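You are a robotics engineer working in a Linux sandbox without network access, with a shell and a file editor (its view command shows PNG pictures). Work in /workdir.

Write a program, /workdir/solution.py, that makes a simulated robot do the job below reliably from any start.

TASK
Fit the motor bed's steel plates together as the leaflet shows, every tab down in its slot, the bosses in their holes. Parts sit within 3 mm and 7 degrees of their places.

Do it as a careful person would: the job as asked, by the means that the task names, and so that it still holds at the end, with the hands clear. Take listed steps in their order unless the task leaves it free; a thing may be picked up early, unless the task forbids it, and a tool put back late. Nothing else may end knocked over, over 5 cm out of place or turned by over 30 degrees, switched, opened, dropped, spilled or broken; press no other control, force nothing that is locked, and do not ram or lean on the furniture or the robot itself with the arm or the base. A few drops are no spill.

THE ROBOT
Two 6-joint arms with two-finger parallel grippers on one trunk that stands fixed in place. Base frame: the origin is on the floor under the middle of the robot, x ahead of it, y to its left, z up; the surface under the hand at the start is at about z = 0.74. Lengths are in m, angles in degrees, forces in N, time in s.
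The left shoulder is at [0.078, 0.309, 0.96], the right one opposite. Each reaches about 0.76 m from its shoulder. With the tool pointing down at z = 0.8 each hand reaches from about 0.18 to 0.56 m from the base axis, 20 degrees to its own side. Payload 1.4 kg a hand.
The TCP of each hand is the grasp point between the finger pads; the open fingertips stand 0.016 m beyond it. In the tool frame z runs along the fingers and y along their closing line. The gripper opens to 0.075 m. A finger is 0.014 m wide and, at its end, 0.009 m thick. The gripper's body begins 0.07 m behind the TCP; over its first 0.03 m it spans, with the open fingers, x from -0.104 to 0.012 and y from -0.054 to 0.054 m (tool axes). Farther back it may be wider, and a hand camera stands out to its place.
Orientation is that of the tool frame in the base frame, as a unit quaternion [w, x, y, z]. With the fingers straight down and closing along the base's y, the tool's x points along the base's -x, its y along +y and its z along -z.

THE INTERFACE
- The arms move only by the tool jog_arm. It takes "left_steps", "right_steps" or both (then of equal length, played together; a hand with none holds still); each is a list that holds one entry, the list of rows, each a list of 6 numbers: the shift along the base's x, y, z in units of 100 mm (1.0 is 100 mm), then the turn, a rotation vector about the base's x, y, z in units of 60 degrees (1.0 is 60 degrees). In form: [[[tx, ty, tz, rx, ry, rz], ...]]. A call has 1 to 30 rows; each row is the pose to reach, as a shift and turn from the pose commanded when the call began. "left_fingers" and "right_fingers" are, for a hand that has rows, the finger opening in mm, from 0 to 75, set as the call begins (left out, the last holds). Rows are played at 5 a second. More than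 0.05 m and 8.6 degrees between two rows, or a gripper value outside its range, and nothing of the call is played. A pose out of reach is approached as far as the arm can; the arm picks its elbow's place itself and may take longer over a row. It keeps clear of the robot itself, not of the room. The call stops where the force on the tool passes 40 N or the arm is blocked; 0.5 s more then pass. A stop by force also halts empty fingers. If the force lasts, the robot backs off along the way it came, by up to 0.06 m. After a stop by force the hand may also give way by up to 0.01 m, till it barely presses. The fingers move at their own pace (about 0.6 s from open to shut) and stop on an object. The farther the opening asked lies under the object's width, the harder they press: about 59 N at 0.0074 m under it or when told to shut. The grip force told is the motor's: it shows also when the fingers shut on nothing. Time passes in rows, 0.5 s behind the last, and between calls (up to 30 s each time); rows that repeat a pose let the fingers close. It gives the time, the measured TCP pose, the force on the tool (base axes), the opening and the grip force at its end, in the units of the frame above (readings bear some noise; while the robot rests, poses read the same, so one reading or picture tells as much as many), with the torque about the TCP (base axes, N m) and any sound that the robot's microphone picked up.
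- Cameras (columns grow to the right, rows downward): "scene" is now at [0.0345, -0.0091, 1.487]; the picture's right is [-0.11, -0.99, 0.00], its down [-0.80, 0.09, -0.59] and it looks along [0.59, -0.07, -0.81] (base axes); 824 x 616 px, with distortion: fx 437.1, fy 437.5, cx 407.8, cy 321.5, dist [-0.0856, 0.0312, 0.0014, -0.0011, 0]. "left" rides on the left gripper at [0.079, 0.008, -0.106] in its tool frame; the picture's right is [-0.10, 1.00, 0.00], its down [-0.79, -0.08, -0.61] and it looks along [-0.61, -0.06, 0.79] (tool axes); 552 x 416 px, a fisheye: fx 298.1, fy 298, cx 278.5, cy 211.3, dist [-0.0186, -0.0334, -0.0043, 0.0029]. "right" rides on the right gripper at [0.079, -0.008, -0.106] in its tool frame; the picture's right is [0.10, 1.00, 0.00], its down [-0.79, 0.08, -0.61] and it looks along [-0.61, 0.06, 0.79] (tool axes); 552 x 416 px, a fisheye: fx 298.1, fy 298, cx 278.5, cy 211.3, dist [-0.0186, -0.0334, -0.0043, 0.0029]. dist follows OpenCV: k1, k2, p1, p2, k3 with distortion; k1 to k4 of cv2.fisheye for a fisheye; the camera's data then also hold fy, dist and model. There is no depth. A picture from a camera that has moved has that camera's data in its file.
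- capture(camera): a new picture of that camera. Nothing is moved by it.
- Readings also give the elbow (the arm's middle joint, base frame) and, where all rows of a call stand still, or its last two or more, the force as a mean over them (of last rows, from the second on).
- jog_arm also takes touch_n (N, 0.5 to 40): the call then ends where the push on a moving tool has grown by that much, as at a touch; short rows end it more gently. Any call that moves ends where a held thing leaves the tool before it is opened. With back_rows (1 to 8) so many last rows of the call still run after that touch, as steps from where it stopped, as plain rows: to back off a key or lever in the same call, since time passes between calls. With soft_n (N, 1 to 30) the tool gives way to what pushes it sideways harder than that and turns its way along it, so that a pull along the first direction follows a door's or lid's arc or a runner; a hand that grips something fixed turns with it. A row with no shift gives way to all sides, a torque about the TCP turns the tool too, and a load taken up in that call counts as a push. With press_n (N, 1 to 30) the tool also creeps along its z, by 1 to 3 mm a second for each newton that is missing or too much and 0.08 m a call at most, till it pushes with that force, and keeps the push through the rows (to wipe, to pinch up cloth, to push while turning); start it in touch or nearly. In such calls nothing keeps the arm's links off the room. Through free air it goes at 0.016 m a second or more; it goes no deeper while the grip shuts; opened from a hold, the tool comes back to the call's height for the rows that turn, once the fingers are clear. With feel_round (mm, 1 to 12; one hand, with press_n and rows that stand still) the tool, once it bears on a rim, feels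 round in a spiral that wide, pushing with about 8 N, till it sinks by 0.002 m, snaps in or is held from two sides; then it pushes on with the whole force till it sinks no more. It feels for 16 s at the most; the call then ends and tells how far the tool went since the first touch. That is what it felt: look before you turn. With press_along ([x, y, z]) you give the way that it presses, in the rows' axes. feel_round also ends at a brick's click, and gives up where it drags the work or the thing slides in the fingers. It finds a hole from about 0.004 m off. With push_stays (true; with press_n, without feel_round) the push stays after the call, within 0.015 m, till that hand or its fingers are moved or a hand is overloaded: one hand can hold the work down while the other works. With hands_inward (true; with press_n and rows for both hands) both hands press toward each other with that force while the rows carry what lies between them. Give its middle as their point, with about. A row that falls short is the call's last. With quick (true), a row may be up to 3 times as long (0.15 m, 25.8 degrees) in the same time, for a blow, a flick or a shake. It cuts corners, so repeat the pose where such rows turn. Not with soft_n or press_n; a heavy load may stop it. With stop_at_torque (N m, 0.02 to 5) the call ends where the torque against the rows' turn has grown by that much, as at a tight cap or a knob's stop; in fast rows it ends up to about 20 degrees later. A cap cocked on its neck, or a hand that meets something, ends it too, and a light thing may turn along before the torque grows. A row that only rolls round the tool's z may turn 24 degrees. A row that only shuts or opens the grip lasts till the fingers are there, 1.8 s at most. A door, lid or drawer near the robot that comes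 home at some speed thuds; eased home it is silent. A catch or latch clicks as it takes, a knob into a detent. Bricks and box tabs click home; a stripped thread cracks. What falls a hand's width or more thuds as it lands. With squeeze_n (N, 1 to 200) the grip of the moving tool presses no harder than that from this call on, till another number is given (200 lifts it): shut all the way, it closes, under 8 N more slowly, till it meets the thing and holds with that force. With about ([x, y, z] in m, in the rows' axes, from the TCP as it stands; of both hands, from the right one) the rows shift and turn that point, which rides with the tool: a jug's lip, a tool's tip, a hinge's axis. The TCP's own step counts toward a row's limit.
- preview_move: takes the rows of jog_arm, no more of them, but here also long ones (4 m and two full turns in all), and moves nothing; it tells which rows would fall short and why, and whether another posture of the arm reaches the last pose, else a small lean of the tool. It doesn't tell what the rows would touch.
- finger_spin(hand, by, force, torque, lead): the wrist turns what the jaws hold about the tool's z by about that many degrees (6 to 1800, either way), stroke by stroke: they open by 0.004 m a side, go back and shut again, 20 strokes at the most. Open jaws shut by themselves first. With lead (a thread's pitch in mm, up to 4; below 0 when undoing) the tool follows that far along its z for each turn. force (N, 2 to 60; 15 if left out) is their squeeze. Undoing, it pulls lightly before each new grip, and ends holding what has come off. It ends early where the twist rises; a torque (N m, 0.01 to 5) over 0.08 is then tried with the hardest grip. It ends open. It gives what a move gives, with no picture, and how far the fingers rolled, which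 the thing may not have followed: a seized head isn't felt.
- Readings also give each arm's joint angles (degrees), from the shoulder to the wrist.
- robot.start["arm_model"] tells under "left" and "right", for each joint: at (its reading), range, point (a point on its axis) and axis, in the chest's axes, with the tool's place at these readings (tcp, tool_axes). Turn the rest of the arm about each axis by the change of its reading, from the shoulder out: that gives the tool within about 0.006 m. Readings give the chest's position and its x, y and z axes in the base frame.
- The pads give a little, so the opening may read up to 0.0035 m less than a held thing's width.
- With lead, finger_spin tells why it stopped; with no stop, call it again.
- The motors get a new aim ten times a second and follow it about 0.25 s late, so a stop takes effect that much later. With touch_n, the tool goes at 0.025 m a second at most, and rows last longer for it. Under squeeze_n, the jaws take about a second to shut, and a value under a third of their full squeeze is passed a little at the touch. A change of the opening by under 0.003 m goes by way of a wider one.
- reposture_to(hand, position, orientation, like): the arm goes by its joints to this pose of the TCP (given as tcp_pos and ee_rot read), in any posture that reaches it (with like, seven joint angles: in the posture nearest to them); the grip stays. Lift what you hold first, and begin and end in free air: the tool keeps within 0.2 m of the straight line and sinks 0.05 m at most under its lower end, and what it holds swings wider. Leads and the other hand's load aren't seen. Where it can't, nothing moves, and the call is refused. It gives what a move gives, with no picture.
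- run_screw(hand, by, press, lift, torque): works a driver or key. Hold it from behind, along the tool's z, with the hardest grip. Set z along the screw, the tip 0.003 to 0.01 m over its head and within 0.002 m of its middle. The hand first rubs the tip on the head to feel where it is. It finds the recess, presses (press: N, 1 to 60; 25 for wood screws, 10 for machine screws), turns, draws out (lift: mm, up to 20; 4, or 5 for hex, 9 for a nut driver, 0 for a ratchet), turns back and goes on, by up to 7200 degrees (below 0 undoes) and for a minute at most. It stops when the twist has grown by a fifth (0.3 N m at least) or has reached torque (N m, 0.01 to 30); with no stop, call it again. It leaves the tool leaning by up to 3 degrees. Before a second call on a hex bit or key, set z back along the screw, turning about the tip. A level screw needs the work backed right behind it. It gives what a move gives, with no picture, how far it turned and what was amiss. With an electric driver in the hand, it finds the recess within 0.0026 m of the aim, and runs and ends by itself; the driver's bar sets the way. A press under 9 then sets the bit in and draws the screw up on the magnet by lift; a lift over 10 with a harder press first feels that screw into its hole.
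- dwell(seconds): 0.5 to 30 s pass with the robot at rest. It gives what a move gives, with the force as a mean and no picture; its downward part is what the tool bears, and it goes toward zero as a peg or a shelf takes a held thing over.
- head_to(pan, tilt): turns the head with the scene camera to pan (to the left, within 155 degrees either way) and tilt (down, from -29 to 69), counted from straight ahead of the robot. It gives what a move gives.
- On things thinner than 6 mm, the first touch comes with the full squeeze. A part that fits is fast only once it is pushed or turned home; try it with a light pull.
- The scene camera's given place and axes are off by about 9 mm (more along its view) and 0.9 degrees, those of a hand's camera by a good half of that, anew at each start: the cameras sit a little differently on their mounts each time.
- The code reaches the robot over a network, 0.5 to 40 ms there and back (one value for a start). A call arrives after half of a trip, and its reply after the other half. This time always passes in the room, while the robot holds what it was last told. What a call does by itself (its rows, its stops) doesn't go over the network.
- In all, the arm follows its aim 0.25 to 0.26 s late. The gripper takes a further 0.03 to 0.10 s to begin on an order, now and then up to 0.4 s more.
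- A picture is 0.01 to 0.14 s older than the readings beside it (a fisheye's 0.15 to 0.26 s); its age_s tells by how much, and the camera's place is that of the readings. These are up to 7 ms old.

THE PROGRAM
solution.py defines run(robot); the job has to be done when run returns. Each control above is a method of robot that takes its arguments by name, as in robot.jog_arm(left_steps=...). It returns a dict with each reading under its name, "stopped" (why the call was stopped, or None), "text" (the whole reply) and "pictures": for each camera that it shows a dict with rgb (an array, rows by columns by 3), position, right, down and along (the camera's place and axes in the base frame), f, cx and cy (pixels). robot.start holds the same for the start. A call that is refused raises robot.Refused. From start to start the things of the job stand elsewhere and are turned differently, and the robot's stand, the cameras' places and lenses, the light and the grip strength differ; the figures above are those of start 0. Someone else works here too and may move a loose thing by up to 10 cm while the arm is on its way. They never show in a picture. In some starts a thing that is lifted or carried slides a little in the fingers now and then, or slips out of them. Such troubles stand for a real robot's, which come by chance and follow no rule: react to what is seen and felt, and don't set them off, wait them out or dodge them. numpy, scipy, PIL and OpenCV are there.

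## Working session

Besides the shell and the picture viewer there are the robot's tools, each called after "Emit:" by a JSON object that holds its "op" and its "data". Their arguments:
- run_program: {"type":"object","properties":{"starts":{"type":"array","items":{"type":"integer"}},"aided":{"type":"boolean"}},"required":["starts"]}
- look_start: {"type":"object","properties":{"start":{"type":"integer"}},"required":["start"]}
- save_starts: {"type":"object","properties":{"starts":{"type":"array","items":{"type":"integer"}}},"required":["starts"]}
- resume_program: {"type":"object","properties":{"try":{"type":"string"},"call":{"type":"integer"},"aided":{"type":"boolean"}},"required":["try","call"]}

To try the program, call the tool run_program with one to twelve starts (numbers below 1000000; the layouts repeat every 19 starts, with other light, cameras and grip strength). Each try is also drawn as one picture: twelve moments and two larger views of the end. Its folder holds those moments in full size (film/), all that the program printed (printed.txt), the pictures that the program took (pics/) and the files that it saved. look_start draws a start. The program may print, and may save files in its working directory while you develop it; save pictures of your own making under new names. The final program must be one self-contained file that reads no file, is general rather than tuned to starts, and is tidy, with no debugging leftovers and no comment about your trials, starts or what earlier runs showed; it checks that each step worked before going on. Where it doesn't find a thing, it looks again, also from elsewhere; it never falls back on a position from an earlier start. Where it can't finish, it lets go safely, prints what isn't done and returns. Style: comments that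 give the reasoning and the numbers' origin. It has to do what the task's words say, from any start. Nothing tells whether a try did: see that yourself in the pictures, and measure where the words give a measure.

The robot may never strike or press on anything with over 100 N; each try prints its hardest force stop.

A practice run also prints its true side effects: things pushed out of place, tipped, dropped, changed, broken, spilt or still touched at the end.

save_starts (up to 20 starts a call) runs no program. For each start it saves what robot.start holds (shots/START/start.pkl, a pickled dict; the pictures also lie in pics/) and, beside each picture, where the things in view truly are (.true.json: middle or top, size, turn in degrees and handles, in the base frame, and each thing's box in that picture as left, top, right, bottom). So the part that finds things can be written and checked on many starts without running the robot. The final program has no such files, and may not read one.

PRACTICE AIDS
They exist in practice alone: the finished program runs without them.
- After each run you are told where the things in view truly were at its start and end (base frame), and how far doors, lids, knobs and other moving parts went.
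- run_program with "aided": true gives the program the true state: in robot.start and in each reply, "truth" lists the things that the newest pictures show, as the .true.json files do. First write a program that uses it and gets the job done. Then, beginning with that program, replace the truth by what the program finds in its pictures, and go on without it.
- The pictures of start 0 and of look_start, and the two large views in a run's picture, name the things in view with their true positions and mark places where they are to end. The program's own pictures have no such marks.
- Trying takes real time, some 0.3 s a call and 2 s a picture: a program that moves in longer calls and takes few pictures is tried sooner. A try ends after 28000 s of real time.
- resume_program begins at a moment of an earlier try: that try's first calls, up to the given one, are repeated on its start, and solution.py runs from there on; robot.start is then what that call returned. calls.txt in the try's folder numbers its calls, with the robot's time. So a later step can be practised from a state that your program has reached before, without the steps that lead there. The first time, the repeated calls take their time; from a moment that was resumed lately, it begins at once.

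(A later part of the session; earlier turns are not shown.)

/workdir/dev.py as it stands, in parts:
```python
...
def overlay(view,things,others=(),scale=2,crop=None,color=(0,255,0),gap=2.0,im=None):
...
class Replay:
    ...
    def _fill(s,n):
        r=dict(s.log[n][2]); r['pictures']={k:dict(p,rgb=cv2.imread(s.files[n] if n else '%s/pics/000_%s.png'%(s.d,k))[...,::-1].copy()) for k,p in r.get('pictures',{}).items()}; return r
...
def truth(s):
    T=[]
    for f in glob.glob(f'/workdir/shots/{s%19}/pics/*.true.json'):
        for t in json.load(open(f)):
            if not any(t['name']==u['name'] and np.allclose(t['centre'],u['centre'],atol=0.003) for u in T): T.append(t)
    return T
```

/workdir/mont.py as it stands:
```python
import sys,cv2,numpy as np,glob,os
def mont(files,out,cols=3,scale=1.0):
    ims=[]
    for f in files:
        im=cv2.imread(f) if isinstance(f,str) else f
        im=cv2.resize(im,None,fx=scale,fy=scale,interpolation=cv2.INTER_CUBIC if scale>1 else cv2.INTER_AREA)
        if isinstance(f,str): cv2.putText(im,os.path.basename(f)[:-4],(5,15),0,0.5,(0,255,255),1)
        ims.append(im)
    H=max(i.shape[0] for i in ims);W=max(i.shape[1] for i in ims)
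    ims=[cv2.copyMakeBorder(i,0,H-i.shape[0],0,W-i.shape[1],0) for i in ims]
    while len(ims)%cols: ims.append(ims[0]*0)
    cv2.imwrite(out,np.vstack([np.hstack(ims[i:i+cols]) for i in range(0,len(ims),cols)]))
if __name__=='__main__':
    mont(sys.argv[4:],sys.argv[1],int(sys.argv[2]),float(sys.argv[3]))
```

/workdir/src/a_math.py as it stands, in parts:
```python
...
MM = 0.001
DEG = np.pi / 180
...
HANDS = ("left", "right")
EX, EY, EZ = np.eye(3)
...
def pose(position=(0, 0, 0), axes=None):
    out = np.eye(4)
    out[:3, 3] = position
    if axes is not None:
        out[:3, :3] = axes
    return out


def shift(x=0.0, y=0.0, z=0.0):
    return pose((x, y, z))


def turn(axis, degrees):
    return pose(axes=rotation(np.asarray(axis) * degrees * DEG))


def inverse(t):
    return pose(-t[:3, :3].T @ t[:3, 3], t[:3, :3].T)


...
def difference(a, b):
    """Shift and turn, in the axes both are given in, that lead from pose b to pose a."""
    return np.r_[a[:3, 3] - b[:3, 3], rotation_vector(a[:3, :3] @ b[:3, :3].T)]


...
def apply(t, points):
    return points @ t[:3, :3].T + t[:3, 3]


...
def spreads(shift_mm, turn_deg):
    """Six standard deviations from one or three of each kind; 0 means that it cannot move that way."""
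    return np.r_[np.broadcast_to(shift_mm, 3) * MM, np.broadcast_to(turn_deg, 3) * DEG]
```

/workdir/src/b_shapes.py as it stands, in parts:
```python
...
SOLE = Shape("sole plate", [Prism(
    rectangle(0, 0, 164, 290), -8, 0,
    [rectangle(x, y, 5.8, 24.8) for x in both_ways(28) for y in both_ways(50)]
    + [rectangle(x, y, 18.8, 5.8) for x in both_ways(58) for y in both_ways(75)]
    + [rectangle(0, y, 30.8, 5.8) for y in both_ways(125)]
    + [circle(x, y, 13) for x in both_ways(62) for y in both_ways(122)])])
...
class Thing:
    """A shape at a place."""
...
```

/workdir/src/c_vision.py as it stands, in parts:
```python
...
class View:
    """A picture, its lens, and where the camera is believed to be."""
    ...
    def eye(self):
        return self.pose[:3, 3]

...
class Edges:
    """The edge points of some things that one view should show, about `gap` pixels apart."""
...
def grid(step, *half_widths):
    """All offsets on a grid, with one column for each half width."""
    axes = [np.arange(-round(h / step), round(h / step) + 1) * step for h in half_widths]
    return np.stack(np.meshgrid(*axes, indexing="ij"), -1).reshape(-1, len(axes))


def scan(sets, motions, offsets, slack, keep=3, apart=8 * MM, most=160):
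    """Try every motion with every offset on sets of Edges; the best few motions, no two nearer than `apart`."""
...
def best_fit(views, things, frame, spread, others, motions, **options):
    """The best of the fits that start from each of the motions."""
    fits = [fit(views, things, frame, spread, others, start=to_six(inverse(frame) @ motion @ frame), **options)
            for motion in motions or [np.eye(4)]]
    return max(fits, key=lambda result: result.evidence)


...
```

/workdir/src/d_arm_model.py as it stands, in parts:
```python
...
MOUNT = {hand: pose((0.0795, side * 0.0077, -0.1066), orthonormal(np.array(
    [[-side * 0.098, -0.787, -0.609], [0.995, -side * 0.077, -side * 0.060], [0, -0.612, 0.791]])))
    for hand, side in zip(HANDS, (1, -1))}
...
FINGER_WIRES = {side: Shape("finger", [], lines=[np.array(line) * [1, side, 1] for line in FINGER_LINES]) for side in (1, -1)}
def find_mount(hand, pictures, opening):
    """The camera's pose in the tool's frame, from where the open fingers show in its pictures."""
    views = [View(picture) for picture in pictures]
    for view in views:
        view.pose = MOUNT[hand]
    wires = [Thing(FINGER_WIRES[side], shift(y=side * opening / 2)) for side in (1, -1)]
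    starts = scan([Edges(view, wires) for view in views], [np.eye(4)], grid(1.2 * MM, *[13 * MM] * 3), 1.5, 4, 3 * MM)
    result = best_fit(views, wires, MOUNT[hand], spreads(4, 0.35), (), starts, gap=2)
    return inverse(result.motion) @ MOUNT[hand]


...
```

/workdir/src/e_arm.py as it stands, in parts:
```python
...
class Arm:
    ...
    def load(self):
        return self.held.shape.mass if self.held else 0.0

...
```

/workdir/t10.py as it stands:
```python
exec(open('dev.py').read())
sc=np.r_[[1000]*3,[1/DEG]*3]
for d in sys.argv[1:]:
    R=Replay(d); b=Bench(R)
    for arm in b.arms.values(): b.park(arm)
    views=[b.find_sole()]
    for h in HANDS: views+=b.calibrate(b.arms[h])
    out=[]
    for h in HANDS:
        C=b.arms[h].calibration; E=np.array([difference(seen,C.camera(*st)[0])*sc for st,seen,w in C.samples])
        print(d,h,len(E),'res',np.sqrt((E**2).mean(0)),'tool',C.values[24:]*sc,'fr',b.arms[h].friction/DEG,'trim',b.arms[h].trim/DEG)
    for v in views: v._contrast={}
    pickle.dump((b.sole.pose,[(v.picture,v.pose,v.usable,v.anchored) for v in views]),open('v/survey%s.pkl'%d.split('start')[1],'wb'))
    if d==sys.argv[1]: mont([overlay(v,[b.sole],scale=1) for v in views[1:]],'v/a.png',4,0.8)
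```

Emit:
{"op": "run_program", "data": {"starts": [10,11,12,13,14,15,16,17,18]}}

```text
start 10: the program ran to its end; ended at 98 s after 41 calls; force stops 0; side effects: none; picture: runs/011_start10/film.png
truly, at the start (base frame, m): square middle rib middle [0.351, 0.38, 0.779], turned -7.0 degrees; long rib middle [0.351, -0.288, 0.78], turned 9.0 degrees; sloped end rib middle [0.357, 0.431, 0.783], turned -7.0 degrees; lifting eye middle [0.293, -0.241, 0.78], turned 9.0 degrees; top rail middle [0.386, -0.011, 0.751], turned 6.0 degrees; square middle rib middle [0.345, 0.328, 0.779], turned -7.0 degrees; long rib middle [0.359, -0.342, 0.78], turned 9.0 degrees; sloped end rib middle [0.338, 0.276, 0.783], turned -7.0 degrees; lifting eye middle [0.392, -0.226, 0.78], turned 9.0 degrees; top rail middle [0.444, 0.058, 0.755], turned -177.0 degrees; round boss middle [0.218, -0.082, 0.75], turned 84.0 degrees; round boss middle [0.336, 0.122, 0.759], turned -146.0 degrees; round boss middle [0.576, -0.055, 0.751], turned -151.0 degrees; round boss middle [0.459, -0.13, 0.751], turned 90.0 degrees; sole plate middle [0.325, 0.015, 0.744], turned -90.0 degrees; long plate stand middle [0.351, -0.288, 0.753], turned -81.0 degrees
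truly, at the end (base frame, m): square middle rib middle [0.351, 0.38, 0.779], turned -7.0 degrees; long rib middle [0.351, -0.288, 0.78], turned 9.0 degrees; sloped end rib middle [0.357, 0.431, 0.783], turned -7.0 degrees; lifting eye middle [0.293, -0.241, 0.78], turned 9.0 degrees; top rail middle [0.386, -0.011, 0.751], turned 6.0 degrees; square middle rib middle [0.345, 0.328, 0.779], turned -7.0 degrees; long rib middle [0.359, -0.342, 0.78], turned 9.0 degrees; sloped end rib middle [0.338, 0.276, 0.783], turned -7.0 degrees; lifting eye middle [0.392, -0.226, 0.78], turned 9.0 degrees; top rail middle [0.444, 0.058, 0.755], turned -177.0 degrees; round boss middle [0.218, -0.082, 0.75], turned 84.0 degrees; round boss middle [0.336, 0.122, 0.759], turned -146.0 degrees; round boss middle [0.576, -0.055, 0.751], turned -151.0 degrees; round boss middle [0.459, -0.13, 0.751], turned 90.0 degrees; short plate stand middle [0.348, 0.354, 0.753], turned -97.0 degrees; long plate stand middle [0.351, -0.288, 0.753], turned -81.0 degrees
read 1788
[0.33574413 0.03676877 0.748     ] [1, 1, 1, 1, 1, 1, 1, 1, 1, 1, 1, 1, 1, 1, 1, 1] [7, 7] 20.164703136

start 11: the program ran to its end; ended at 91 s after 39 calls; force stops 0; side effects: none; picture: runs/011_start11/film.png
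truly, at the start (base frame, m): square middle rib middle [0.476, 0.254, 0.779], turned 0.0 degrees; long rib middle [0.423, -0.408, 0.78], turned -5.0 degrees; sloped end rib middle [0.477, 0.306, 0.783], turned 0.0 degrees; lifting eye middle [0.378, -0.349, 0.78], turned -5.0 degrees; top rail middle [0.379, -0.041, 0.751], turned 138.0 degrees; square middle rib middle [0.476, 0.202, 0.779], turned 0.0 degrees; long rib middle [0.418, -0.463, 0.78], turned -5.0 degrees; sloped end rib middle [0.476, 0.15, 0.783], turned 0.0 degrees; lifting eye middle [0.478, -0.358, 0.78], turned -5.0 degrees; top rail middle [0.658, -0.028, 0.75], turned 122.0 degrees; round boss middle [0.674, 0.155, 0.751], turned 44.0 degrees; round boss middle [0.688, -0.31, 0.751], turned -122.0 degrees; round boss middle [0.419, -0.199, 0.759], turned 66.0 degrees; round boss middle [0.558, -0.236, 0.751], turned -116.0 degrees; long plate stand middle [0.423, -0.408, 0.753], turned -95.0 degrees; short plate stand middle [0.476, 0.228, 0.753], turned -90.0 degrees
truly, at the end (base frame, m): square middle rib middle [0.476, 0.254, 0.779], turned 0.0 degrees; long rib middle [0.423, -0.408, 0.78], turned -5.0 degrees; sloped end rib middle [0.477, 0.306, 0.783], turned 0.0 degrees; lifting eye middle [0.378, -0.349, 0.78], turned -5.0 degrees; top rail middle [0.379, -0.041, 0.751], turned 138.0 degrees; square middle rib middle [0.476, 0.202, 0.779], turned 0.0 degrees; long rib middle [0.418, -0.463, 0.78], turned -5.0 degrees; sloped end rib middle [0.476, 0.15, 0.783], turned 0.0 degrees; lifting eye middle [0.478, -0.358, 0.78], turned -5.0 degrees; top rail middle [0.658, -0.028, 0.75], turned 122.0 degrees; round boss middle [0.674, 0.155, 0.751], turned 44.0 degrees; round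 boss middle [0.688, -0.31, 0.751], turned -122.0 degrees; round boss middle [0.419, -0.199, 0.759], turned 66.0 degrees; round boss middle [0.558, -0.236, 0.751], turned -116.0 degrees; long plate stand middle [0.423, -0.408, 0.753], turned -95.0 degrees; large gear middle [0.375, 0.83, 0.751], turned -180.0 degrees
read 1788
[ 0.43340445 -0.07850135  0.748     ] [1, 1, 1, 1, 1, 1, 1, 1, 1, 1, 1, 1, 1, 1] [4, 7] 21.751211712

start 12: the program ran to its end; ended at 102 s after 42 calls; force stops 0; side effects: none; picture: runs/011_start12/film.png
truly, at the start (base frame, m): square middle rib middle [0.393, 0.317, 0.779], turned -29.0 degrees; long rib middle [0.332, -0.317, 0.78], turned -9.0 degrees; sloped end rib middle [0.418, 0.362, 0.783], turned -29.0 degrees; lifting eye middle [0.291, -0.255, 0.78], turned -9.0 degrees; top rail middle [0.327, -0.032, 0.751], turned -173.0 degrees; square middle rib middle [0.367, 0.272, 0.779], turned -29.0 degrees; long rib middle [0.323, -0.372, 0.78], turned -9.0 degrees; sloped end rib middle [0.342, 0.226, 0.783], turned -29.0 degrees; lifting eye middle [0.39, -0.271, 0.78], turned -9.0 degrees; top rail middle [0.536, 0.039, 0.757], turned -68.0 degrees; round boss middle [0.539, -0.38, 0.751], turned 153.0 degrees; round boss middle [0.555, -0.322, 0.751], turned 129.0 degrees; round boss middle [0.243, -0.208, 0.75], turned 2.0 degrees; round boss middle [0.331, -0.091, 0.759], turned -61.0 degrees; sole plate middle [0.325, -0.035, 0.744], turned -90.0 degrees; long plate stand middle [0.332, -0.317, 0.753], turned -99.0 degrees
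truly, at the end (base frame, m): square middle rib middle [0.393, 0.317, 0.779], turned -29.0 degrees; long rib middle [0.332, -0.317, 0.78], turned -9.0 degrees; sloped end rib middle [0.418, 0.362, 0.783], turned -29.0 degrees; lifting eye middle [0.291, -0.255, 0.78], turned -9.0 degrees; top rail middle [0.327, -0.032, 0.751], turned -173.0 degrees; square middle rib middle [0.367, 0.272, 0.779], turned -29.0 degrees; long rib middle [0.323, -0.372, 0.78], turned -9.0 degrees; sloped end rib middle [0.342, 0.226, 0.783], turned -29.0 degrees; lifting eye middle [0.39, -0.271, 0.78], turned -9.0 degrees; top rail middle [0.536, 0.039, 0.757], turned -68.0 degrees; round boss middle [0.539, -0.38, 0.751], turned 153.0 degrees; round boss middle [0.555, -0.322, 0.751], turned 129.0 degrees; round boss middle [0.243, -0.208, 0.75], turned 2.0 degrees; round boss middle [0.331, -0.091, 0.759], turned -61.0 degrees; long plate stand middle [0.332, -0.317, 0.753], turned -99.0 degrees; short plate stand middle [0.38, 0.294, 0.753], turned -119.0 degrees
read 1788
[ 0.31483369 -0.01100178  0.748     ] [1, 1, 1, 1, 1, 1, 1, 1, 1, 1, 1, 1, 1, 1, 1, 1] [7, 7] 20.569578799

start 13: the program ran to its end; ended at 88 s after 38 calls; force stops 0; side effects: none; picture: runs/011_start13/film.png
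truly, at the start (base frame, m): square middle rib middle [0.517, 0.284, 0.779], turned -3.0 degrees; long rib middle [0.488, -0.354, 0.78], turned -6.0 degrees; sloped end rib middle [0.52, 0.336, 0.783], turned -3.0 degrees; lifting eye middle [0.444, -0.294, 0.78], turned -6.0 degrees; top rail middle [0.717, 0.139, 0.743], turned -73.0 degrees; square middle rib middle [0.514, 0.232, 0.779], turned -3.0 degrees; long rib middle [0.482, -0.409, 0.78], turned -6.0 degrees; sloped end rib middle [0.511, 0.18, 0.783], turned -3.0 degrees; lifting eye middle [0.543, -0.305, 0.78], turned -6.0 degrees; top rail middle [0.446, -0.031, 0.751], turned -141.0 degrees; round boss middle [0.746, -0.091, 0.751], turned 13.0 degrees; round boss middle [0.407, -0.179, 0.759], turned -178.0 degrees; round boss middle [0.491, -0.169, 0.759], turned 64.0 degrees; round boss middle [0.542, -0.2, 0.759], turned 94.0 degrees; short plate stand middle [0.515, 0.258, 0.753], turned -93.0 degrees; long plate stand middle [0.488, -0.354, 0.753], turned -96.0 degrees
truly, at the end (base frame, m): square middle rib middle [0.517, 0.284, 0.779], turned -3.0 degrees; long rib middle [0.488, -0.354, 0.78], turned -6.0 degrees; sloped end rib middle [0.52, 0.336, 0.783], turned -3.0 degrees; lifting eye middle [0.444, -0.294, 0.78], turned -6.0 degrees; top rail middle [0.717, 0.139, 0.743], turned -73.0 degrees; square middle rib middle [0.514, 0.232, 0.779], turned -3.0 degrees; long rib middle [0.482, -0.409, 0.78], turned -6.0 degrees; sloped end rib middle [0.511, 0.18, 0.783], turned -3.0 degrees; lifting eye middle [0.543, -0.305, 0.78], turned -6.0 degrees; top rail middle [0.446, -0.031, 0.751], turned -141.0 degrees; round boss middle [0.746, -0.091, 0.751], turned 13.0 degrees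; round boss middle [0.407, -0.179, 0.759], turned -178.0 degrees; round boss middle [0.491, -0.169, 0.759], turned 64.0 degrees; round boss middle [0.542, -0.2, 0.759], turned 94.0 degrees; long plate stand middle [0.488, -0.354, 0.753], turned -96.0 degrees; large gear middle [0.425, 0.83, 0.751], turned 180.0 degrees
read 1788
[ 0.46568898 -0.08946456  0.748     ] [1, 1, 1, 1, 1, 1, 1, 1, 1, 1, 1, 1, 1, 1] [4, 7] 20.862071552

start 14: the program ran to its end; ended at 99 s after 42 calls; force stops 0; side effects: none; picture: runs/011_start14/film.png
truly, at the start (base frame, m): square middle rib middle [0.455, 0.41, 0.779], turned 7.0 degrees; long rib middle [0.385, -0.247, 0.78], turned 8.0 degrees; sloped end rib middle [0.448, 0.462, 0.783], turned 7.0 degrees; lifting eye middle [0.328, -0.2, 0.78], turned 8.0 degrees; top rail middle [0.328, 0.061, 0.751], turned -34.0 degrees; square middle rib middle [0.461, 0.359, 0.779], turned 7.0 degrees; long rib middle [0.393, -0.302, 0.78], turned 8.0 degrees; sloped end rib middle [0.467, 0.307, 0.783], turned 7.0 degrees; lifting eye middle [0.427, -0.186, 0.78], turned 8.0 degrees; top rail middle [0.498, 0.12, 0.756], turned 128.0 degrees; round boss middle [0.587, 0.292, 0.751], turned -133.0 degrees; round boss middle [0.667, -0.189, 0.751], turned 28.0 degrees; round boss middle [0.49, -0.123, 0.751], turned -106.0 degrees; round boss middle [0.5, -0.031, 0.751], turned 154.0 degrees; sole plate middle [0.375, 0.065, 0.744], turned -90.0 degrees; long plate stand middle [0.385, -0.247, 0.753], turned -82.0 degrees
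truly, at the end (base frame, m): square middle rib middle [0.455, 0.41, 0.779], turned 7.0 degrees; long rib middle [0.385, -0.247, 0.78], turned 8.0 degrees; sloped end rib middle [0.448, 0.462, 0.783], turned 7.0 degrees; lifting eye middle [0.328, -0.2, 0.78], turned 8.0 degrees; top rail middle [0.328, 0.061, 0.751], turned -34.0 degrees; square middle rib middle [0.461, 0.359, 0.779], turned 7.0 degrees; long rib middle [0.393, -0.302, 0.78], turned 8.0 degrees; sloped end rib middle [0.467, 0.307, 0.783], turned 7.0 degrees; lifting eye middle [0.427, -0.186, 0.78], turned 8.0 degrees; top rail middle [0.498, 0.12, 0.756], turned 128.0 degrees; round boss middle [0.587, 0.292, 0.751], turned -133.0 degrees; round boss middle [0.667, -0.189, 0.751], turned 28.0 degrees; round boss middle [0.49, -0.123, 0.751], turned -106.0 degrees; round boss middle [0.5, -0.031, 0.751], turned 154.0 degrees; short plate stand middle [0.458, 0.384, 0.753], turned -83.0 degrees; scrap tray middle [0.44, -0.79, 0.756], turned -90.0 degrees
read 1788
[0.3653723  0.05897541 0.748     ] [1, 1, 1, 1, 1, 1, 1, 1, 1, 1, 1, 1, 1, 1, 1, 1] [7, 7] 19.238748545

start 15: the program ran to its end; ended at 98 s after 42 calls; force stops 0; side effects: none; picture: runs/011_start15/film.png
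truly, at the start (base frame, m): square middle rib middle [0.391, 0.372, 0.779], turned 8.0 degrees; long rib middle [0.335, -0.252, 0.78], turned -11.0 degrees; sloped end rib middle [0.383, 0.423, 0.783], turned 8.0 degrees; lifting eye middle [0.296, -0.189, 0.78], turned -11.0 degrees; top rail middle [0.528, -0.019, 0.75], turned -179.0 degrees; square middle rib middle [0.398, 0.32, 0.779], turned 8.0 degrees; long rib middle [0.325, -0.306, 0.78], turned -11.0 degrees; sloped end rib middle [0.406, 0.269, 0.783], turned 8.0 degrees; lifting eye middle [0.395, -0.207, 0.78], turned -11.0 degrees; top rail middle [0.262, 0.039, 0.751], turned 67.0 degrees; round boss middle [0.589, 0.044, 0.751], turned 165.0 degrees; round boss middle [0.567, -0.107, 0.751], turned 134.0 degrees; round boss middle [0.622, -0.2, 0.751], turned 123.0 degrees; round boss middle [0.296, -0.092, 0.759], turned -176.0 degrees; long plate stand middle [0.335, -0.252, 0.753], turned -101.0 degrees; sole plate middle [0.325, 0.015, 0.744], turned -90.0 degrees
truly, at the end (base frame, m): square middle rib middle [0.391, 0.372, 0.779], turned 8.0 degrees; long rib middle [0.335, -0.252, 0.78], turned -11.0 degrees; sloped end rib middle [0.383, 0.423, 0.783], turned 8.0 degrees; lifting eye middle [0.296, -0.189, 0.78], turned -11.0 degrees; top rail middle [0.528, -0.019, 0.75], turned -179.0 degrees; square middle rib middle [0.398, 0.32, 0.779], turned 8.0 degrees; long rib middle [0.325, -0.306, 0.78], turned -11.0 degrees; sloped end rib middle [0.406, 0.269, 0.783], turned 8.0 degrees; lifting eye middle [0.395, -0.207, 0.78], turned -11.0 degrees; top rail middle [0.262, 0.039, 0.751], turned 67.0 degrees; round boss middle [0.589, 0.044, 0.751], turned 165.0 degrees; round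 boss middle [0.567, -0.107, 0.751], turned 134.0 degrees; round boss middle [0.622, -0.2, 0.751], turned 123.0 degrees; round boss middle [0.296, -0.092, 0.759], turned -176.0 degrees; short plate stand middle [0.394, 0.346, 0.753], turned -82.0 degrees; long plate stand middle [0.335, -0.252, 0.753], turned -101.0 degrees
read 1788
[0.32440253 0.01140707 0.748     ] [1, 1, 1, 1, 1, 1, 1, 1, 1, 1, 1, 1, 1, 1, 1, 1] [7, 7] 19.122494445

start 16: the program ran to its end; ended at 86 s after 38 calls; force stops 0; side effects: none; picture: runs/011_start16/film.png
truly, at the start (base frame, m): square middle rib middle [0.475, 0.358, 0.779], turned 37.0 degrees; long rib middle [0.488, -0.247, 0.78], turned 2.0 degrees; sloped end rib middle [0.444, 0.399, 0.783], turned 37.0 degrees; lifting eye middle [0.436, -0.194, 0.78], turned 2.0 degrees; top rail middle [0.748, 0.118, 0.743], turned -86.0 degrees; square middle rib middle [0.506, 0.316, 0.779], turned 37.0 degrees; long rib middle [0.49, -0.302, 0.78], turned 2.0 degrees; sloped end rib middle [0.538, 0.275, 0.783], turned 37.0 degrees; lifting eye middle [0.536, -0.19, 0.78], turned 2.0 degrees; top rail middle [0.666, -0.048, 0.755], turned -173.0 degrees; round boss middle [0.75, -0.148, 0.751], turned -100.0 degrees; round boss middle [0.397, 0.016, 0.759], turned 43.0 degrees; round boss middle [0.375, -0.037, 0.751], turned 96.0 degrees; round boss middle [0.475, 0.074, 0.759], turned 97.0 degrees; short plate stand middle [0.491, 0.337, 0.753], turned -53.0 degrees; long plate stand middle [0.488, -0.247, 0.753], turned -88.0 degrees
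truly, at the end (base frame, m): square middle rib middle [0.475, 0.358, 0.779], turned 37.0 degrees; long rib middle [0.488, -0.247, 0.78], turned 2.0 degrees; sloped end rib middle [0.444, 0.399, 0.783], turned 37.0 degrees; lifting eye middle [0.436, -0.194, 0.78], turned 2.0 degrees; top rail middle [0.748, 0.118, 0.743], turned -86.0 degrees; square middle rib middle [0.506, 0.316, 0.779], turned 37.0 degrees; long rib middle [0.49, -0.302, 0.78], turned 2.0 degrees; sloped end rib middle [0.538, 0.275, 0.783], turned 37.0 degrees; lifting eye middle [0.536, -0.19, 0.78], turned 2.0 degrees; top rail middle [0.666, -0.048, 0.755], turned -173.0 degrees; round boss middle [0.75, -0.148, 0.751], turned -100.0 degrees; round boss middle [0.397, 0.016, 0.759], turned 43.0 degrees; round boss middle [0.375, -0.037, 0.751], turned 96.0 degrees; round boss middle [0.475, 0.074, 0.759], turned 97.0 degrees; short plate stand middle [0.491, 0.337, 0.753], turned -53.0 degrees
read 1788
[0.48130349 0.00885001 0.748     ] [1, 1, 1, 1, 1, 1, 1, 1, 1, 1, 1, 1, 1, 1] [6, 6] 18.987877106

start 17: the program ran to its end; ended at 89 s after 37 calls; force stops 0; side effects: none; picture: runs/011_start17/film.png
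truly, at the start (base frame, m): square middle rib middle [0.476, 0.38, 0.779], turned 23.0 degrees; long rib middle [0.5, -0.275, 0.78], turned 0.0 degrees; sloped end rib middle [0.455, 0.428, 0.783], turned 23.0 degrees; lifting eye middle [0.45, -0.22, 0.78], turned 0.0 degrees; top rail middle [0.554, 0.058, 0.751], turned -152.0 degrees; square middle rib middle [0.496, 0.332, 0.779], turned 23.0 degrees; long rib middle [0.5, -0.33, 0.78], turned 0.0 degrees; sloped end rib middle [0.516, 0.284, 0.783], turned 23.0 degrees; lifting eye middle [0.55, -0.22, 0.78], turned 0.0 degrees; top rail middle [0.499, 0.174, 0.753], turned -177.0 degrees; round boss middle [0.737, 0.259, 0.751], turned 85.0 degrees; round boss middle [0.556, -0.12, 0.759], turned 85.0 degrees; round boss middle [0.423, -0.394, 0.751], turned -4.0 degrees; round boss middle [0.604, -0.116, 0.751], turned 53.0 degrees; long plate stand middle [0.5, -0.275, 0.753], turned -90.0 degrees; short plate stand middle [0.486, 0.356, 0.753], turned -67.0 degrees
truly, at the end (base frame, m): square middle rib middle [0.476, 0.38, 0.779], turned 23.0 degrees; long rib middle [0.5, -0.275, 0.78], turned 0.0 degrees; sloped end rib middle [0.455, 0.428, 0.783], turned 23.0 degrees; lifting eye middle [0.45, -0.22, 0.78], turned 0.0 degrees; top rail middle [0.554, 0.058, 0.751], turned -152.0 degrees; square middle rib middle [0.496, 0.332, 0.779], turned 23.0 degrees; long rib middle [0.5, -0.33, 0.78], turned 0.0 degrees; sloped end rib middle [0.516, 0.284, 0.783], turned 23.0 degrees; lifting eye middle [0.55, -0.22, 0.78], turned 0.0 degrees; top rail middle [0.499, 0.174, 0.753], turned -177.0 degrees; round boss middle [0.737, 0.259, 0.751], turned 85.0 degrees; round boss middle [0.556, -0.12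, 0.759], turned 85.0 degrees; round boss middle [0.423, -0.394, 0.751], turned -4.0 degrees; round boss middle [0.604, -0.116, 0.751], turned 53.0 degrees; short plate stand middle [0.486, 0.356, 0.753], turned -67.0 degrees; long plate stand middle [0.5, -0.275, 0.753], turned -90.0 degrees
read 1788
[0.48432838 0.01296536 0.748     ] [1, 1, 1, 1, 1, 1, 1, 1, 1, 1, 1, 1, 1, 1] [6, 6] 20.146351359

start 18: the program ran to its end; ended at 100 s after 41 calls; force stops 0; side effects: none; picture: runs/011_start18/film.png
truly, at the start (base frame, m): square middle rib middle [0.432, 0.295, 0.779], turned -17.0 degrees; long rib middle [0.456, -0.327, 0.78], turned 0.0 degrees; sloped end rib middle [0.447, 0.345, 0.783], turned -17.0 degrees; lifting eye middle [0.407, -0.271, 0.78], turned 0.0 degrees; top rail middle [0.617, -0.184, 0.755], turned 0.0 degrees; square middle rib middle [0.417, 0.246, 0.779], turned -17.0 degrees; long rib middle [0.456, -0.382, 0.78], turned 0.0 degrees; sloped end rib middle [0.402, 0.196, 0.783], turned -17.0 degrees; lifting eye middle [0.507, -0.272, 0.78], turned 0.0 degrees; top rail middle [0.63, 0.18, 0.752], turned -87.0 degrees; round boss middle [0.552, -0.112, 0.751], turned 31.0 degrees; round boss middle [0.441, -0.125, 0.759], turned 13.0 degrees; round boss middle [0.437, -0.217, 0.751], turned 137.0 degrees; round boss middle [0.418, -0.472, 0.751], turned -108.0 degrees; long plate stand middle [0.456, -0.327, 0.753], turned -90.0 degrees; sole plate middle [0.425, -0.035, 0.744], turned -90.0 degrees
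truly, at the end (base frame, m): square middle rib middle [0.432, 0.295, 0.779], turned -17.0 degrees; long rib middle [0.456, -0.327, 0.78], turned 0.0 degrees; sloped end rib middle [0.447, 0.345, 0.783], turned -17.0 degrees; lifting eye middle [0.407, -0.271, 0.78], turned 0.0 degrees; top rail middle [0.617, -0.184, 0.755], turned 0.0 degrees; square middle rib middle [0.417, 0.246, 0.779], turned -17.0 degrees; long rib middle [0.456, -0.382, 0.78], turned 0.0 degrees; sloped end rib middle [0.402, 0.196, 0.783], turned -17.0 degrees; lifting eye middle [0.507, -0.272, 0.78], turned 0.0 degrees; top rail middle [0.63, 0.18, 0.752], turned -87.0 degrees; round boss middle [0.552, -0.112, 0.751], turned 31.0 degrees; round boss middle [0.441, -0.125, 0.759], turned 13.0 degrees; round boss middle [0.437, -0.217, 0.751], turned 137.0 degrees; round boss middle [0.418, -0.472, 0.751], turned -108.0 degrees; long plate stand middle [0.456, -0.327, 0.753], turned -90.0 degrees; short plate stand middle [0.425, 0.271, 0.753], turned -107.0 degrees
read 1788
[ 0.44010635 -0.02704     0.748     ] [1, 1, 1, 1, 1, 1, 1, 1, 1, 1, 1, 1, 1, 1, 1, 1] [7, 7] 19.650820148
```

View /workdir/start0/pics/000_scene.png

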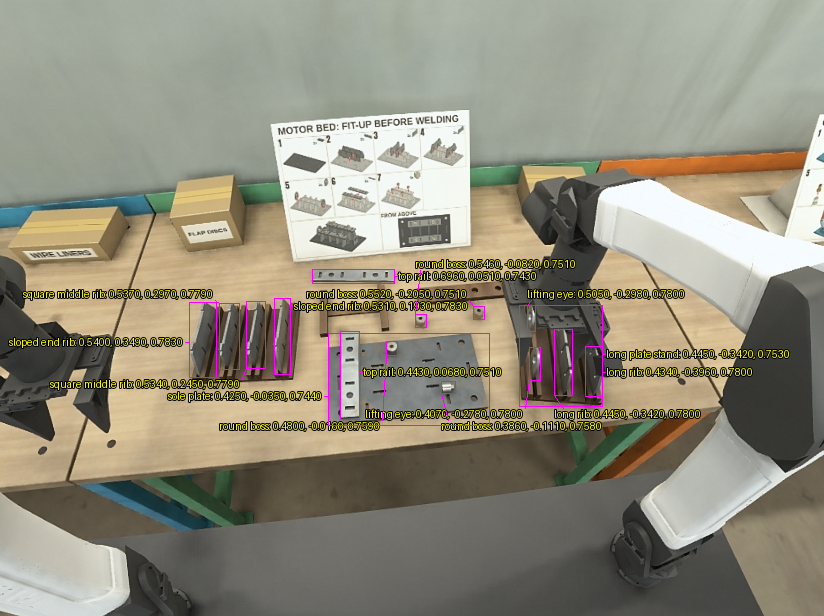

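```bash
cd /workdir && cat > t11.py <<'EOF'
exec(open('dev.py').read())
# mount search study
for d in sorted(glob.glob('runs/01[01]_start*'),key=lambda s:int(s.split('start')[1])):
    R=Replay(d); 
    for h in HANDS:
        pics=[R.start['pictures'][h]]+[R._fill(n)['pictures'][h] for n,l in enumerate(R.log) if l[0]=='capture' and l[1]['camera']==h]
        op=R.start[h+'_gripper_width']
        out=[]
        for P in (pics[:1],pics[:5],pics):
            m=find_mount(h,P,op); out.append(difference(m,MOUNT[h])*np.r_[[1000]*3,[1/DEG]*3])
        print(d[-7:],h[0],len(pics),out[0][:3],out[1][:3],out[2])
EOF
time python3 t11.py
```

```text
_start0 l 9 [ 3.07  0.34 -5.21] [ 2.67  1.16 -5.49] [ 2.66  1.33 -5.45  0.55  0.73  0.29]
_start0 r 9 [ 0.33 -2.02  3.48] [ 0.13 -3.21  3.44] [ 0.07 -3.49  3.5  -0.8   0.07 -0.4 ]
_start1 l 9 [ 2.52  4.38 -2.31] [ 2.44  5.01 -2.28] [ 2.41  5.26 -2.21  0.12 -0.17  0.39]
_start1 r 9 [ 7.3   0.37 -1.76] [ 7.12 -0.87 -1.89] [ 7.13 -1.09 -1.81 -0.62  0.03 -0.5 ]
_start2 l 9 [ 4.86  0.53 -5.14] [ 4.6   0.8  -5.39] [ 4.69  0.78 -5.36 -0.31  0.41  0.34]
_start2 r 8 [-5.41 -2.57  2.2 ] [-5.44 -3.2   2.18] [-5.44 -3.23  2.13 -0.41  0.01 -0.15]
_start3 l 9 [-1.73  4.55  2.75] [-2.05  5.9   2.86] [-2.14  6.41  2.88  0.07  0.17  1.03]
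_start3 r 9 [ 2.01  2.07 -4.3 ] [ 1.94  1.28 -4.45] [ 1.93  0.92 -4.4  -0.53  0.09 -0.44]
_start4 l 9 [-2.54  6.13  3.44] [-2.59  6.48  3.6 ] [-2.58  6.61  3.61 -0.   -0.21  0.19]
_start4 r 8 [10.61 -2.21 -7.51] [10.56 -3.11 -7.4 ] [10.54 -3.45 -7.39 -0.57 -0.04 -0.5 ]
_start5 l 8 [ 0.82  1.34 -2.48] [ 0.78  1.51 -2.32] [ 0.85  1.61 -2.29 -0.13 -0.47  0.24]
_start5 r 8 [ 2.82 -2.17  0.64] [ 2.69 -3.14  0.71] [ 2.75 -3.3   0.75 -0.03  0.05 -0.62]
_start6 l 9 [ 2.86 -1.03  9.88] [ 2.71 -1.58 12.  ] [ 3.97 -2.15 10.62 -0.03 -0.82 -0.41]
_start6 r 9 [-2.56  0.12  0.16] [-2.73 -0.26 -0.02] [-2.67 -0.31  0.06 -0.31  0.18 -0.12]
_start7 l 8 [0.41 6.54 1.36] [0.02 7.69 1.19] [-0.05  8.02  1.17  0.07  0.27  0.66]
_start7 r 8 [0.58 2.1  9.51] [0.54 1.26 9.63] [ 0.54  0.98  9.59 -0.18 -0.16 -0.66]
_start8 l 9 [-4.08 -1.18  5.26] [-4.17 -0.91  5.2 ] [-4.13 -0.73  5.39  0.41 -0.18  0.05]
_start8 r 9 [-1.99  1.65 -6.01] [-2.06  1.12 -6.06] [-2.04  0.95 -6.02  0.01 -0.04 -0.41]
_start9 l 9 [ 1.2  -1.13  3.98] [ 1.21 -0.31  3.94] [ 1.24 -0.17  4.03  0.26 -0.35  0.47]
_start9 r 9 [-0.8   2.62  0.91] [-0.84  1.89  0.89] [-0.82  1.48  0.97 -0.56 -0.15 -0.35]
start10 l 9 [ 2.64  1.11 -4.5 ] [ 2.52  2.16 -4.49] [ 2.49  2.49 -4.47  0.62  0.05  0.42]
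start10 r 9 [-1.03 -5.08 -2.3 ] [-1.31 -6.34 -2.37] [-1.35 -6.74 -2.3  -0.47 -0.03 -0.61]
start11 l 7 [ 2.25  0.31 -1.89] [ 2.28  0.95 -1.61] [ 2.31  1.14 -1.59 -0.04 -0.29  0.59]
start11 r 9 [-3.39 -0.64  2.78] [-3.53 -1.05  2.68] [-3.51 -1.15  2.75 -0.26  0.01 -0.16]
start12 l 9 [-6.56  3.21 -0.14] [-6.62  3.35 -0.18] [-6.62  3.38 -0.15  0.14  0.02 -0.06]
start12 r 9 [ 3.6  -0.7  -1.71] [ 3.55 -1.53 -1.7 ] [ 3.56 -1.74 -1.65  0.03 -0.15 -0.66]
start13 l 7 [-2.02  3.58 -2.44] [-2.23  4.16 -2.34] [-2.26  4.34 -2.36  0.1   0.31  0.34]
start13 r 9 [ 0.78  3.82 -4.52] [ 0.59  3.27 -4.68] [ 0.63  3.24 -4.63 -0.89  0.34  0.03]
start14 l 9 [-1.34 -5.39  2.31] [-1.47 -5.5   2.12] [-1.42 -5.85  2.16 -0.04  0.31 -0.21]
start14 r 9 [ 6.05 -0.72 -6.48] [ 5.97 -1.45 -6.57] [ 6.   -1.69 -6.52 -0.47 -0.14 -0.26]
start15 l 9 [ 3.54  3.77 -5.11] [ 3.42  4.49 -5.12] [ 3.44  4.78 -5.04 -0.04 -0.1   0.56]
start15 r 9 [-1.16  3.98 -1.75] [-1.11  3.56 -1.82] [-1.02  3.68 -1.68 -0.39 -0.23 -0.03]
start16 l 8 [-6.69  0.94  1.56] [-6.9   1.47  1.57] [-6.89  1.54  1.55  0.36  0.19  0.08]
start16 r 8 [ 1.45  5.32 -6.11] [ 1.6   5.05 -6.07] [ 1.69  5.06 -6.02 -0.22 -0.38 -0.19]
start17 l 8 [ 2.1   0.66 -1.21] [ 1.72  1.53 -1.28] [ 1.68  1.83 -1.28  0.29  0.52  0.58]
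start17 r 8 [ 1.36 -3.85 -7.39] [ 1.2  -4.74 -7.34] [ 1.2  -5.08 -7.31 -0.43 -0.24 -0.37]
start18 l 9 [-4.48 -0.75  1.75] [-4.93 -0.41  1.3 ] [-5.   -0.27  1.35  0.33  0.58  0.05]
start18 r 9 [ 2.01 -0.43 -5.7 ] [ 1.88 -1.31 -5.75] [ 1.94 -1.53 -5.62 -0.28 -0.43 -0.45]
real	3m32.288s
user	3m14.627s
sys	0m17.633s
```

```bash
cd /workdir && cat > t12.py <<'EOF'
exec(open('dev.py').read())
R=Replay('runs/010_start6'); h='left'
pics=[R.start['pictures'][h]]+[R._fill(n)['pictures'][h] for n,l in enumerate(R.log) if l[0]=='capture' and l[1]['camera']==h]
op=R.start[h+'_gripper_width']
views=[View(p) for p in pics]
for v in views: v.pose=MOUNT[h]
wires = [Thing(FINGER_WIRES[side], shift(y=side * op / 2)) for side in (1, -1)]
starts = scan([Edges(view, wires) for view in views], [np.eye(4)], grid(1.2 * MM, *[18 * MM] * 3), 1.5, 10, 3 * MM)
ims=[]
for s in starts:
    f=best_fit(views, wires, MOUNT[h], spreads(4, 0.35), (), [s], gap=2)
    m=inverse(f.motion)@MOUNT[h]
    print(s[:3,3]*1000,difference(m,MOUNT[h])*np.r_[[1000]*3,[1/DEG]*3],round(f.support,2),round(f.evidence))
    if len(ims)<4:
        v=View(pics[3]); v.pose=m; ims.append(overlay(v,wires,scale=2,crop=(100,200,460,416)))
mont(ims,'v/a.png',2,1)
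EOF
time python3 t12.py
```

```text
[  3.6  -1.2 -18. ] [-3.85  2.44 19.63  0.3  -0.17  0.37] 0.9 1851
[  2.4  -1.2 -14.4] [-3.85  2.42 19.63  0.3  -0.17  0.36] 0.9 1852
[ -2.4   1.2 -10.8] [ 3.97 -2.15 10.62 -0.03 -0.82 -0.41] 0.53 1052
[-6.   2.4 -4.8] [ 7.93 -4.49  6.46 -0.22 -1.24 -0.77] 0.51 1014
[-8.4  3.6 -2.4] [10.63 -6.2   2.94 -0.28 -1.33 -1.05] 0.5 965
[-4.8  2.4 -8.4] [ 6.7  -4.21  8.3  -0.35 -1.21 -0.76] 0.52 1027
[-12.    4.8   3.6] [13.18 -4.54 -2.8   0.7  -1.1  -0.53] 0.48 897
[-14.4   6.    7.2] [15.45 -4.77 -5.79  0.78 -1.16 -0.34] 0.46 847
[-9.6  3.6  1.2] [11.02 -5.6   2.22 -0.07 -1.35 -0.86] 0.5 958
[-18.    7.2  12. ] [ 20.44  -6.07 -10.83   0.7   -1.64  -0.18] 0.45 803
real	0m10.136s
user	0m8.062s
sys	0m2.280s
```

View /workdir/v/a.png

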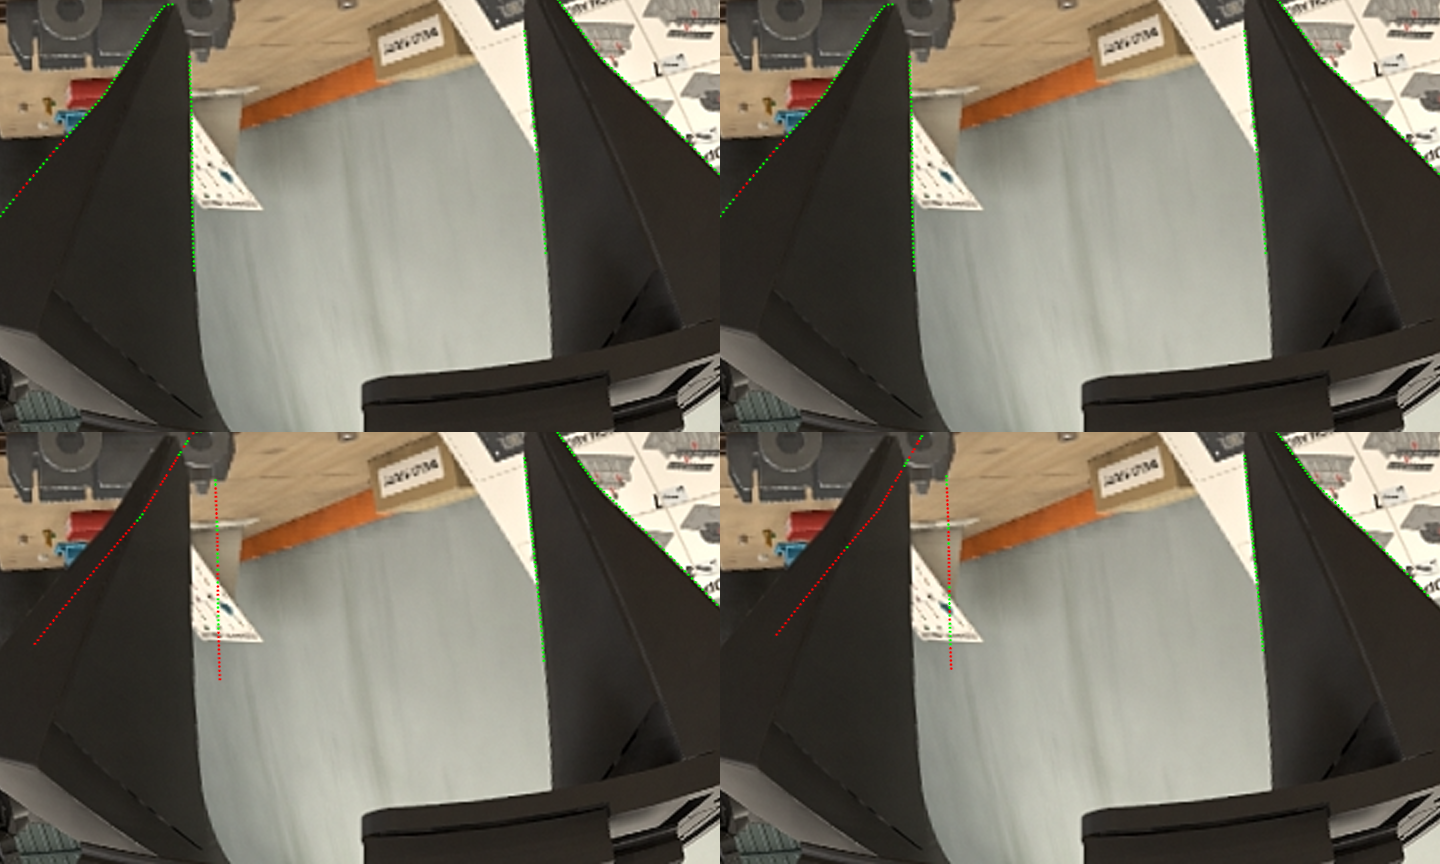

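```bash
cd /workdir && python3 - <<'EOF'
s=open('src/d_arm_model.py').read()
old=s[s.index("    starts = scan([Edges(view, wires) for view in views]"):s.index("    return inverse(result.motion) @ MOUNT[hand]")]
new='''    offsets = grid(1.5 * MM, 15 * MM, 15 * MM, 33 * MM) @ MOUNT[hand][:3, :3].T     # it strays most along its view
    starts = scan([Edges(view, wires, gap=6) for view in views[:3]], [np.eye(4)], offsets, 1.5, 5, 3 * MM)
    result = best_fit(views, wires, MOUNT[hand], spreads((4, 4, 8), 0.3), (), starts, gap=2)
'''
open('src/d_arm_model.py','w').write(s.replace(old,new))
EOF
sed -i 's/    if d==sys.argv\[1\].*$//' t10.py; sed -i "s/,'fr',b.arms\[h\].friction\/DEG,'trim',b.arms\[h\].trim\/DEG)/)/" t10.py
(python3 t10.py runs/010_start* > v/o1.txt 2>&1 &  python3 t10.py runs/011_start* > v/o2.txt 2>&1; wait); cat v/o1.txt v/o2.txt
```

```text
runs/010_start0 left 7 res [0.21 0.5  0.43 0.06 0.09 0.1 ] tool [ 0.78 -0.34  0.25 -0.19  0.    0.01]
runs/010_start0 right 7 res [0.33 0.09 0.22 0.04 0.06 0.06] tool [ 0.07 -0.09 -0.15  0.24 -0.11  0.03]
runs/010_start1 left 7 res [0.24 0.28 0.38 0.04 0.05 0.02] tool [-0.11  0.25 -0.23 -0.31 -0.17 -0.03]
runs/010_start1 right 7 res [0.13 0.15 0.38 0.06 0.05 0.04] tool [ 0.18  0.1   0.    0.13 -0.12 -0.  ]
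runs/010_start2 left 7 res [0.26 0.25 0.41 0.04 0.05 0.04] tool [-0.02  0.31 -0.1  -0.1  -0.12 -0.04]
runs/010_start2 right 6 res [0.35 0.62 0.35 0.05 0.08 0.07] tool [ 0.31 -0.37 -0.13  0.12 -0.11 -0.  ]
runs/010_start3 left 7 res [0.22 0.26 0.43 0.05 0.04 0.05] tool [ 0.19  0.23 -0.11 -0.14 -0.03 -0.03]
runs/010_start3 right 7 res [0.23 0.16 0.21 0.04 0.06 0.03] tool [ 0.01 -0.1   0.13  0.03 -0.07  0.03]
runs/010_start4 left 7 res [0.27 0.3  0.39 0.03 0.05 0.04] tool [ 0.09  0.51 -0.05 -0.26 -0.1  -0.04]
runs/010_start4 right 6 res [0.19 0.28 0.24 0.05 0.05 0.04] tool [ 0.13  0.27 -0.07  0.15 -0.07  0.02]
runs/010_start5 left 6 res [0.18 0.12 0.29 0.03 0.04 0.03] tool [-0.15 -0.16  0.07 -0.14 -0.07  0.04]
runs/010_start5 right 6 res [0.24 0.69 0.47 0.11 0.09 0.06] tool [ 0.11  0.53  0.23  0.28 -0.08  0.03]
runs/010_start6 left 7 res [0.21 0.2  0.41 0.02 0.06 0.02] tool [-0.34  0.02  0.21 -0.13  0.    0.  ]
runs/010_start6 right 7 res [0.52 0.3  0.35 0.06 0.06 0.04] tool [ 0.01  0.    0.06  0.2  -0.11  0.04]
runs/010_start7 left 6 res [0.29 0.36 0.37 0.06 0.08 0.08] tool [-0.23  0.23 -0.1  -0.23 -0.09 -0.05]
runs/010_start7 right 6 res [0.22 0.15 0.22 0.03 0.03 0.02] tool [ 0.3   0.35 -0.09  0.17  0.   -0.03]
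runs/010_start8 left 7 res [0.39 0.37 0.5  0.03 0.08 0.06] tool [ 0.21  0.31  0.04 -0.07 -0.2   0.  ]
runs/010_start8 right 7 res [0.24 0.18 0.18 0.05 0.03 0.05] tool [-0.02  0.06  0.09  0.09 -0.03 -0.05]
runs/010_start9 left 7 res [0.28 0.18 0.48 0.03 0.07 0.05] tool [ 0.22  0.24 -0.19 -0.11 -0.2  -0.02]
runs/010_start9 right 7 res [0.42 0.27 0.28 0.04 0.07 0.04] tool [ 0.28  0.18 -0.01  0.03 -0.14 -0.01]
runs/011_start10 left 7 res [0.39 0.28 0.42 0.04 0.1  0.05] tool [ 0.18  0.78 -0.46 -0.11 -0.09 -0.05]
runs/011_start10 right 7 res [0.33 0.2  0.31 0.07 0.07 0.05] tool [ 0.31 -0.08 -0.09  0.18 -0.12 -0.02]
runs/011_start11 left 4 res [0.14 0.18 0.31 0.04 0.03 0.02] tool [-0.13 -0.04  0.01 -0.08 -0.01  0.01]
runs/011_start11 right 7 res [0.24 0.15 0.35 0.05 0.07 0.06] tool [ 0.09 -0.09  0.16  0.25 -0.08  0.02]
runs/011_start12 left 7 res [0.24 0.25 0.32 0.03 0.02 0.04] tool [ 0.31  0.18 -0.2  -0.12 -0.05 -0.02]
runs/011_start12 right 7 res [0.13 0.11 0.19 0.05 0.03 0.02] tool [ 0.08 -0.07 -0.04  0.27 -0.1   0.03]
runs/011_start13 left 4 res [0.15 0.18 0.38 0.03 0.05 0.03] tool [ 0.12  0.06 -0.17 -0.07 -0.01  0.03]
runs/011_start13 right 7 res [0.12 0.17 0.25 0.04 0.04 0.05] tool [ 0.16  0.17  0.22 -0.03 -0.17  0.03]
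runs/011_start14 left 7 res [0.45 0.28 0.34 0.04 0.08 0.06] tool [ 0.36  0.27 -0.53 -0.16 -0.14 -0.  ]
runs/011_start14 right 7 res [0.13 0.28 0.15 0.04 0.04 0.04] tool [ 0.42  0.08 -0.    0.21 -0.15 -0.  ]
runs/011_start15 left 7 res [0.7  0.2  0.35 0.06 0.11 0.05] tool [ 0.39  0.55 -0.56 -0.24 -0.21 -0.03]
runs/011_start15 right 7 res [0.56 0.35 0.28 0.06 0.08 0.07] tool [ 0.37  0.    0.11  0.09 -0.21 -0.  ]
runs/011_start16 left 6 res [0.29 0.18 0.43 0.03 0.04 0.03] tool [ 0.25 -0.24 -0.03 -0.17 -0.1   0.02]
runs/011_start16 right 6 res [0.14 0.15 0.16 0.04 0.02 0.03] tool [-0.1   0.26  0.19  0.13 -0.18 -0.  ]
runs/011_start17 left 6 res [0.26 0.32 0.42 0.07 0.04 0.07] tool [-0.33  0.18 -0.11 -0.07 -0.09 -0.03]
runs/011_start17 right 6 res [0.29 0.35 0.3  0.04 0.05 0.03] tool [ 0.32  0.63  0.33  0.19 -0.11 -0.08]
runs/011_start18 left 7 res [0.33 0.43 0.43 0.03 0.04 0.07] tool [ 0.14  0.05 -0.06 -0.21 -0.15 -0.04]
runs/011_start18 right 7 res [0.36 0.15 0.33 0.04 0.07 0.06] tool [ 0.08 -0.33 -0.18  0.25 -0.18  0.  ]
```

```bash
cd /workdir && cat >> dev.py <<'EOF'
def survey_data(s):
    sole,V=pickle.load(open('/workdir/v/survey%d.pkl'%s,'rb')); views=[]
    for p,ps,us,an in V:
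        v=View(p); v.pose=ps; v.usable=us; v.anchored=an; v.picture=p; views.append(v)
    return Thing(SOLE,sole),views
def truth_in(s,sole):
    T=truth(s); c=[t for t in T if t['name']=='sole plate'][0]['centre']
    X=sole.pose@turn(EZ,0 if sole.pose[0,0]>0 else 180)@inverse(pose((c[0],c[1],0.748)))
    for t in T: t['p']=apply(X,np.array(t['centre']))
    return T
EOF
python3 - <<'EOF'
exec(open('/workdir/dev.py').read())
print(truth(0)[0])
for s in range(19):
    T=truth(s); c=np.array([t for t in T if t['name']=='sole plate'][0]['centre'])
    print(s,c[:2],[(t['name'][:9],((np.array(t['centre'])-c)*1000)[:2].round().tolist(),t['turn_deg'] if 'turn_deg' in t else t.get('yaw')) for t in T if t['name'] in('rail rest','boss block','long plate stand','short plate stand') or 'leaflet' in t['name']])
EOF
```

```text
Traceback (most recent call last):
  File "<stdin>", line 2, in <module>
  File "<string>", line 73, in truth
  File "<string>", line 73, in <genexpr>
TypeError: string indices must be integers, not 'str'
```

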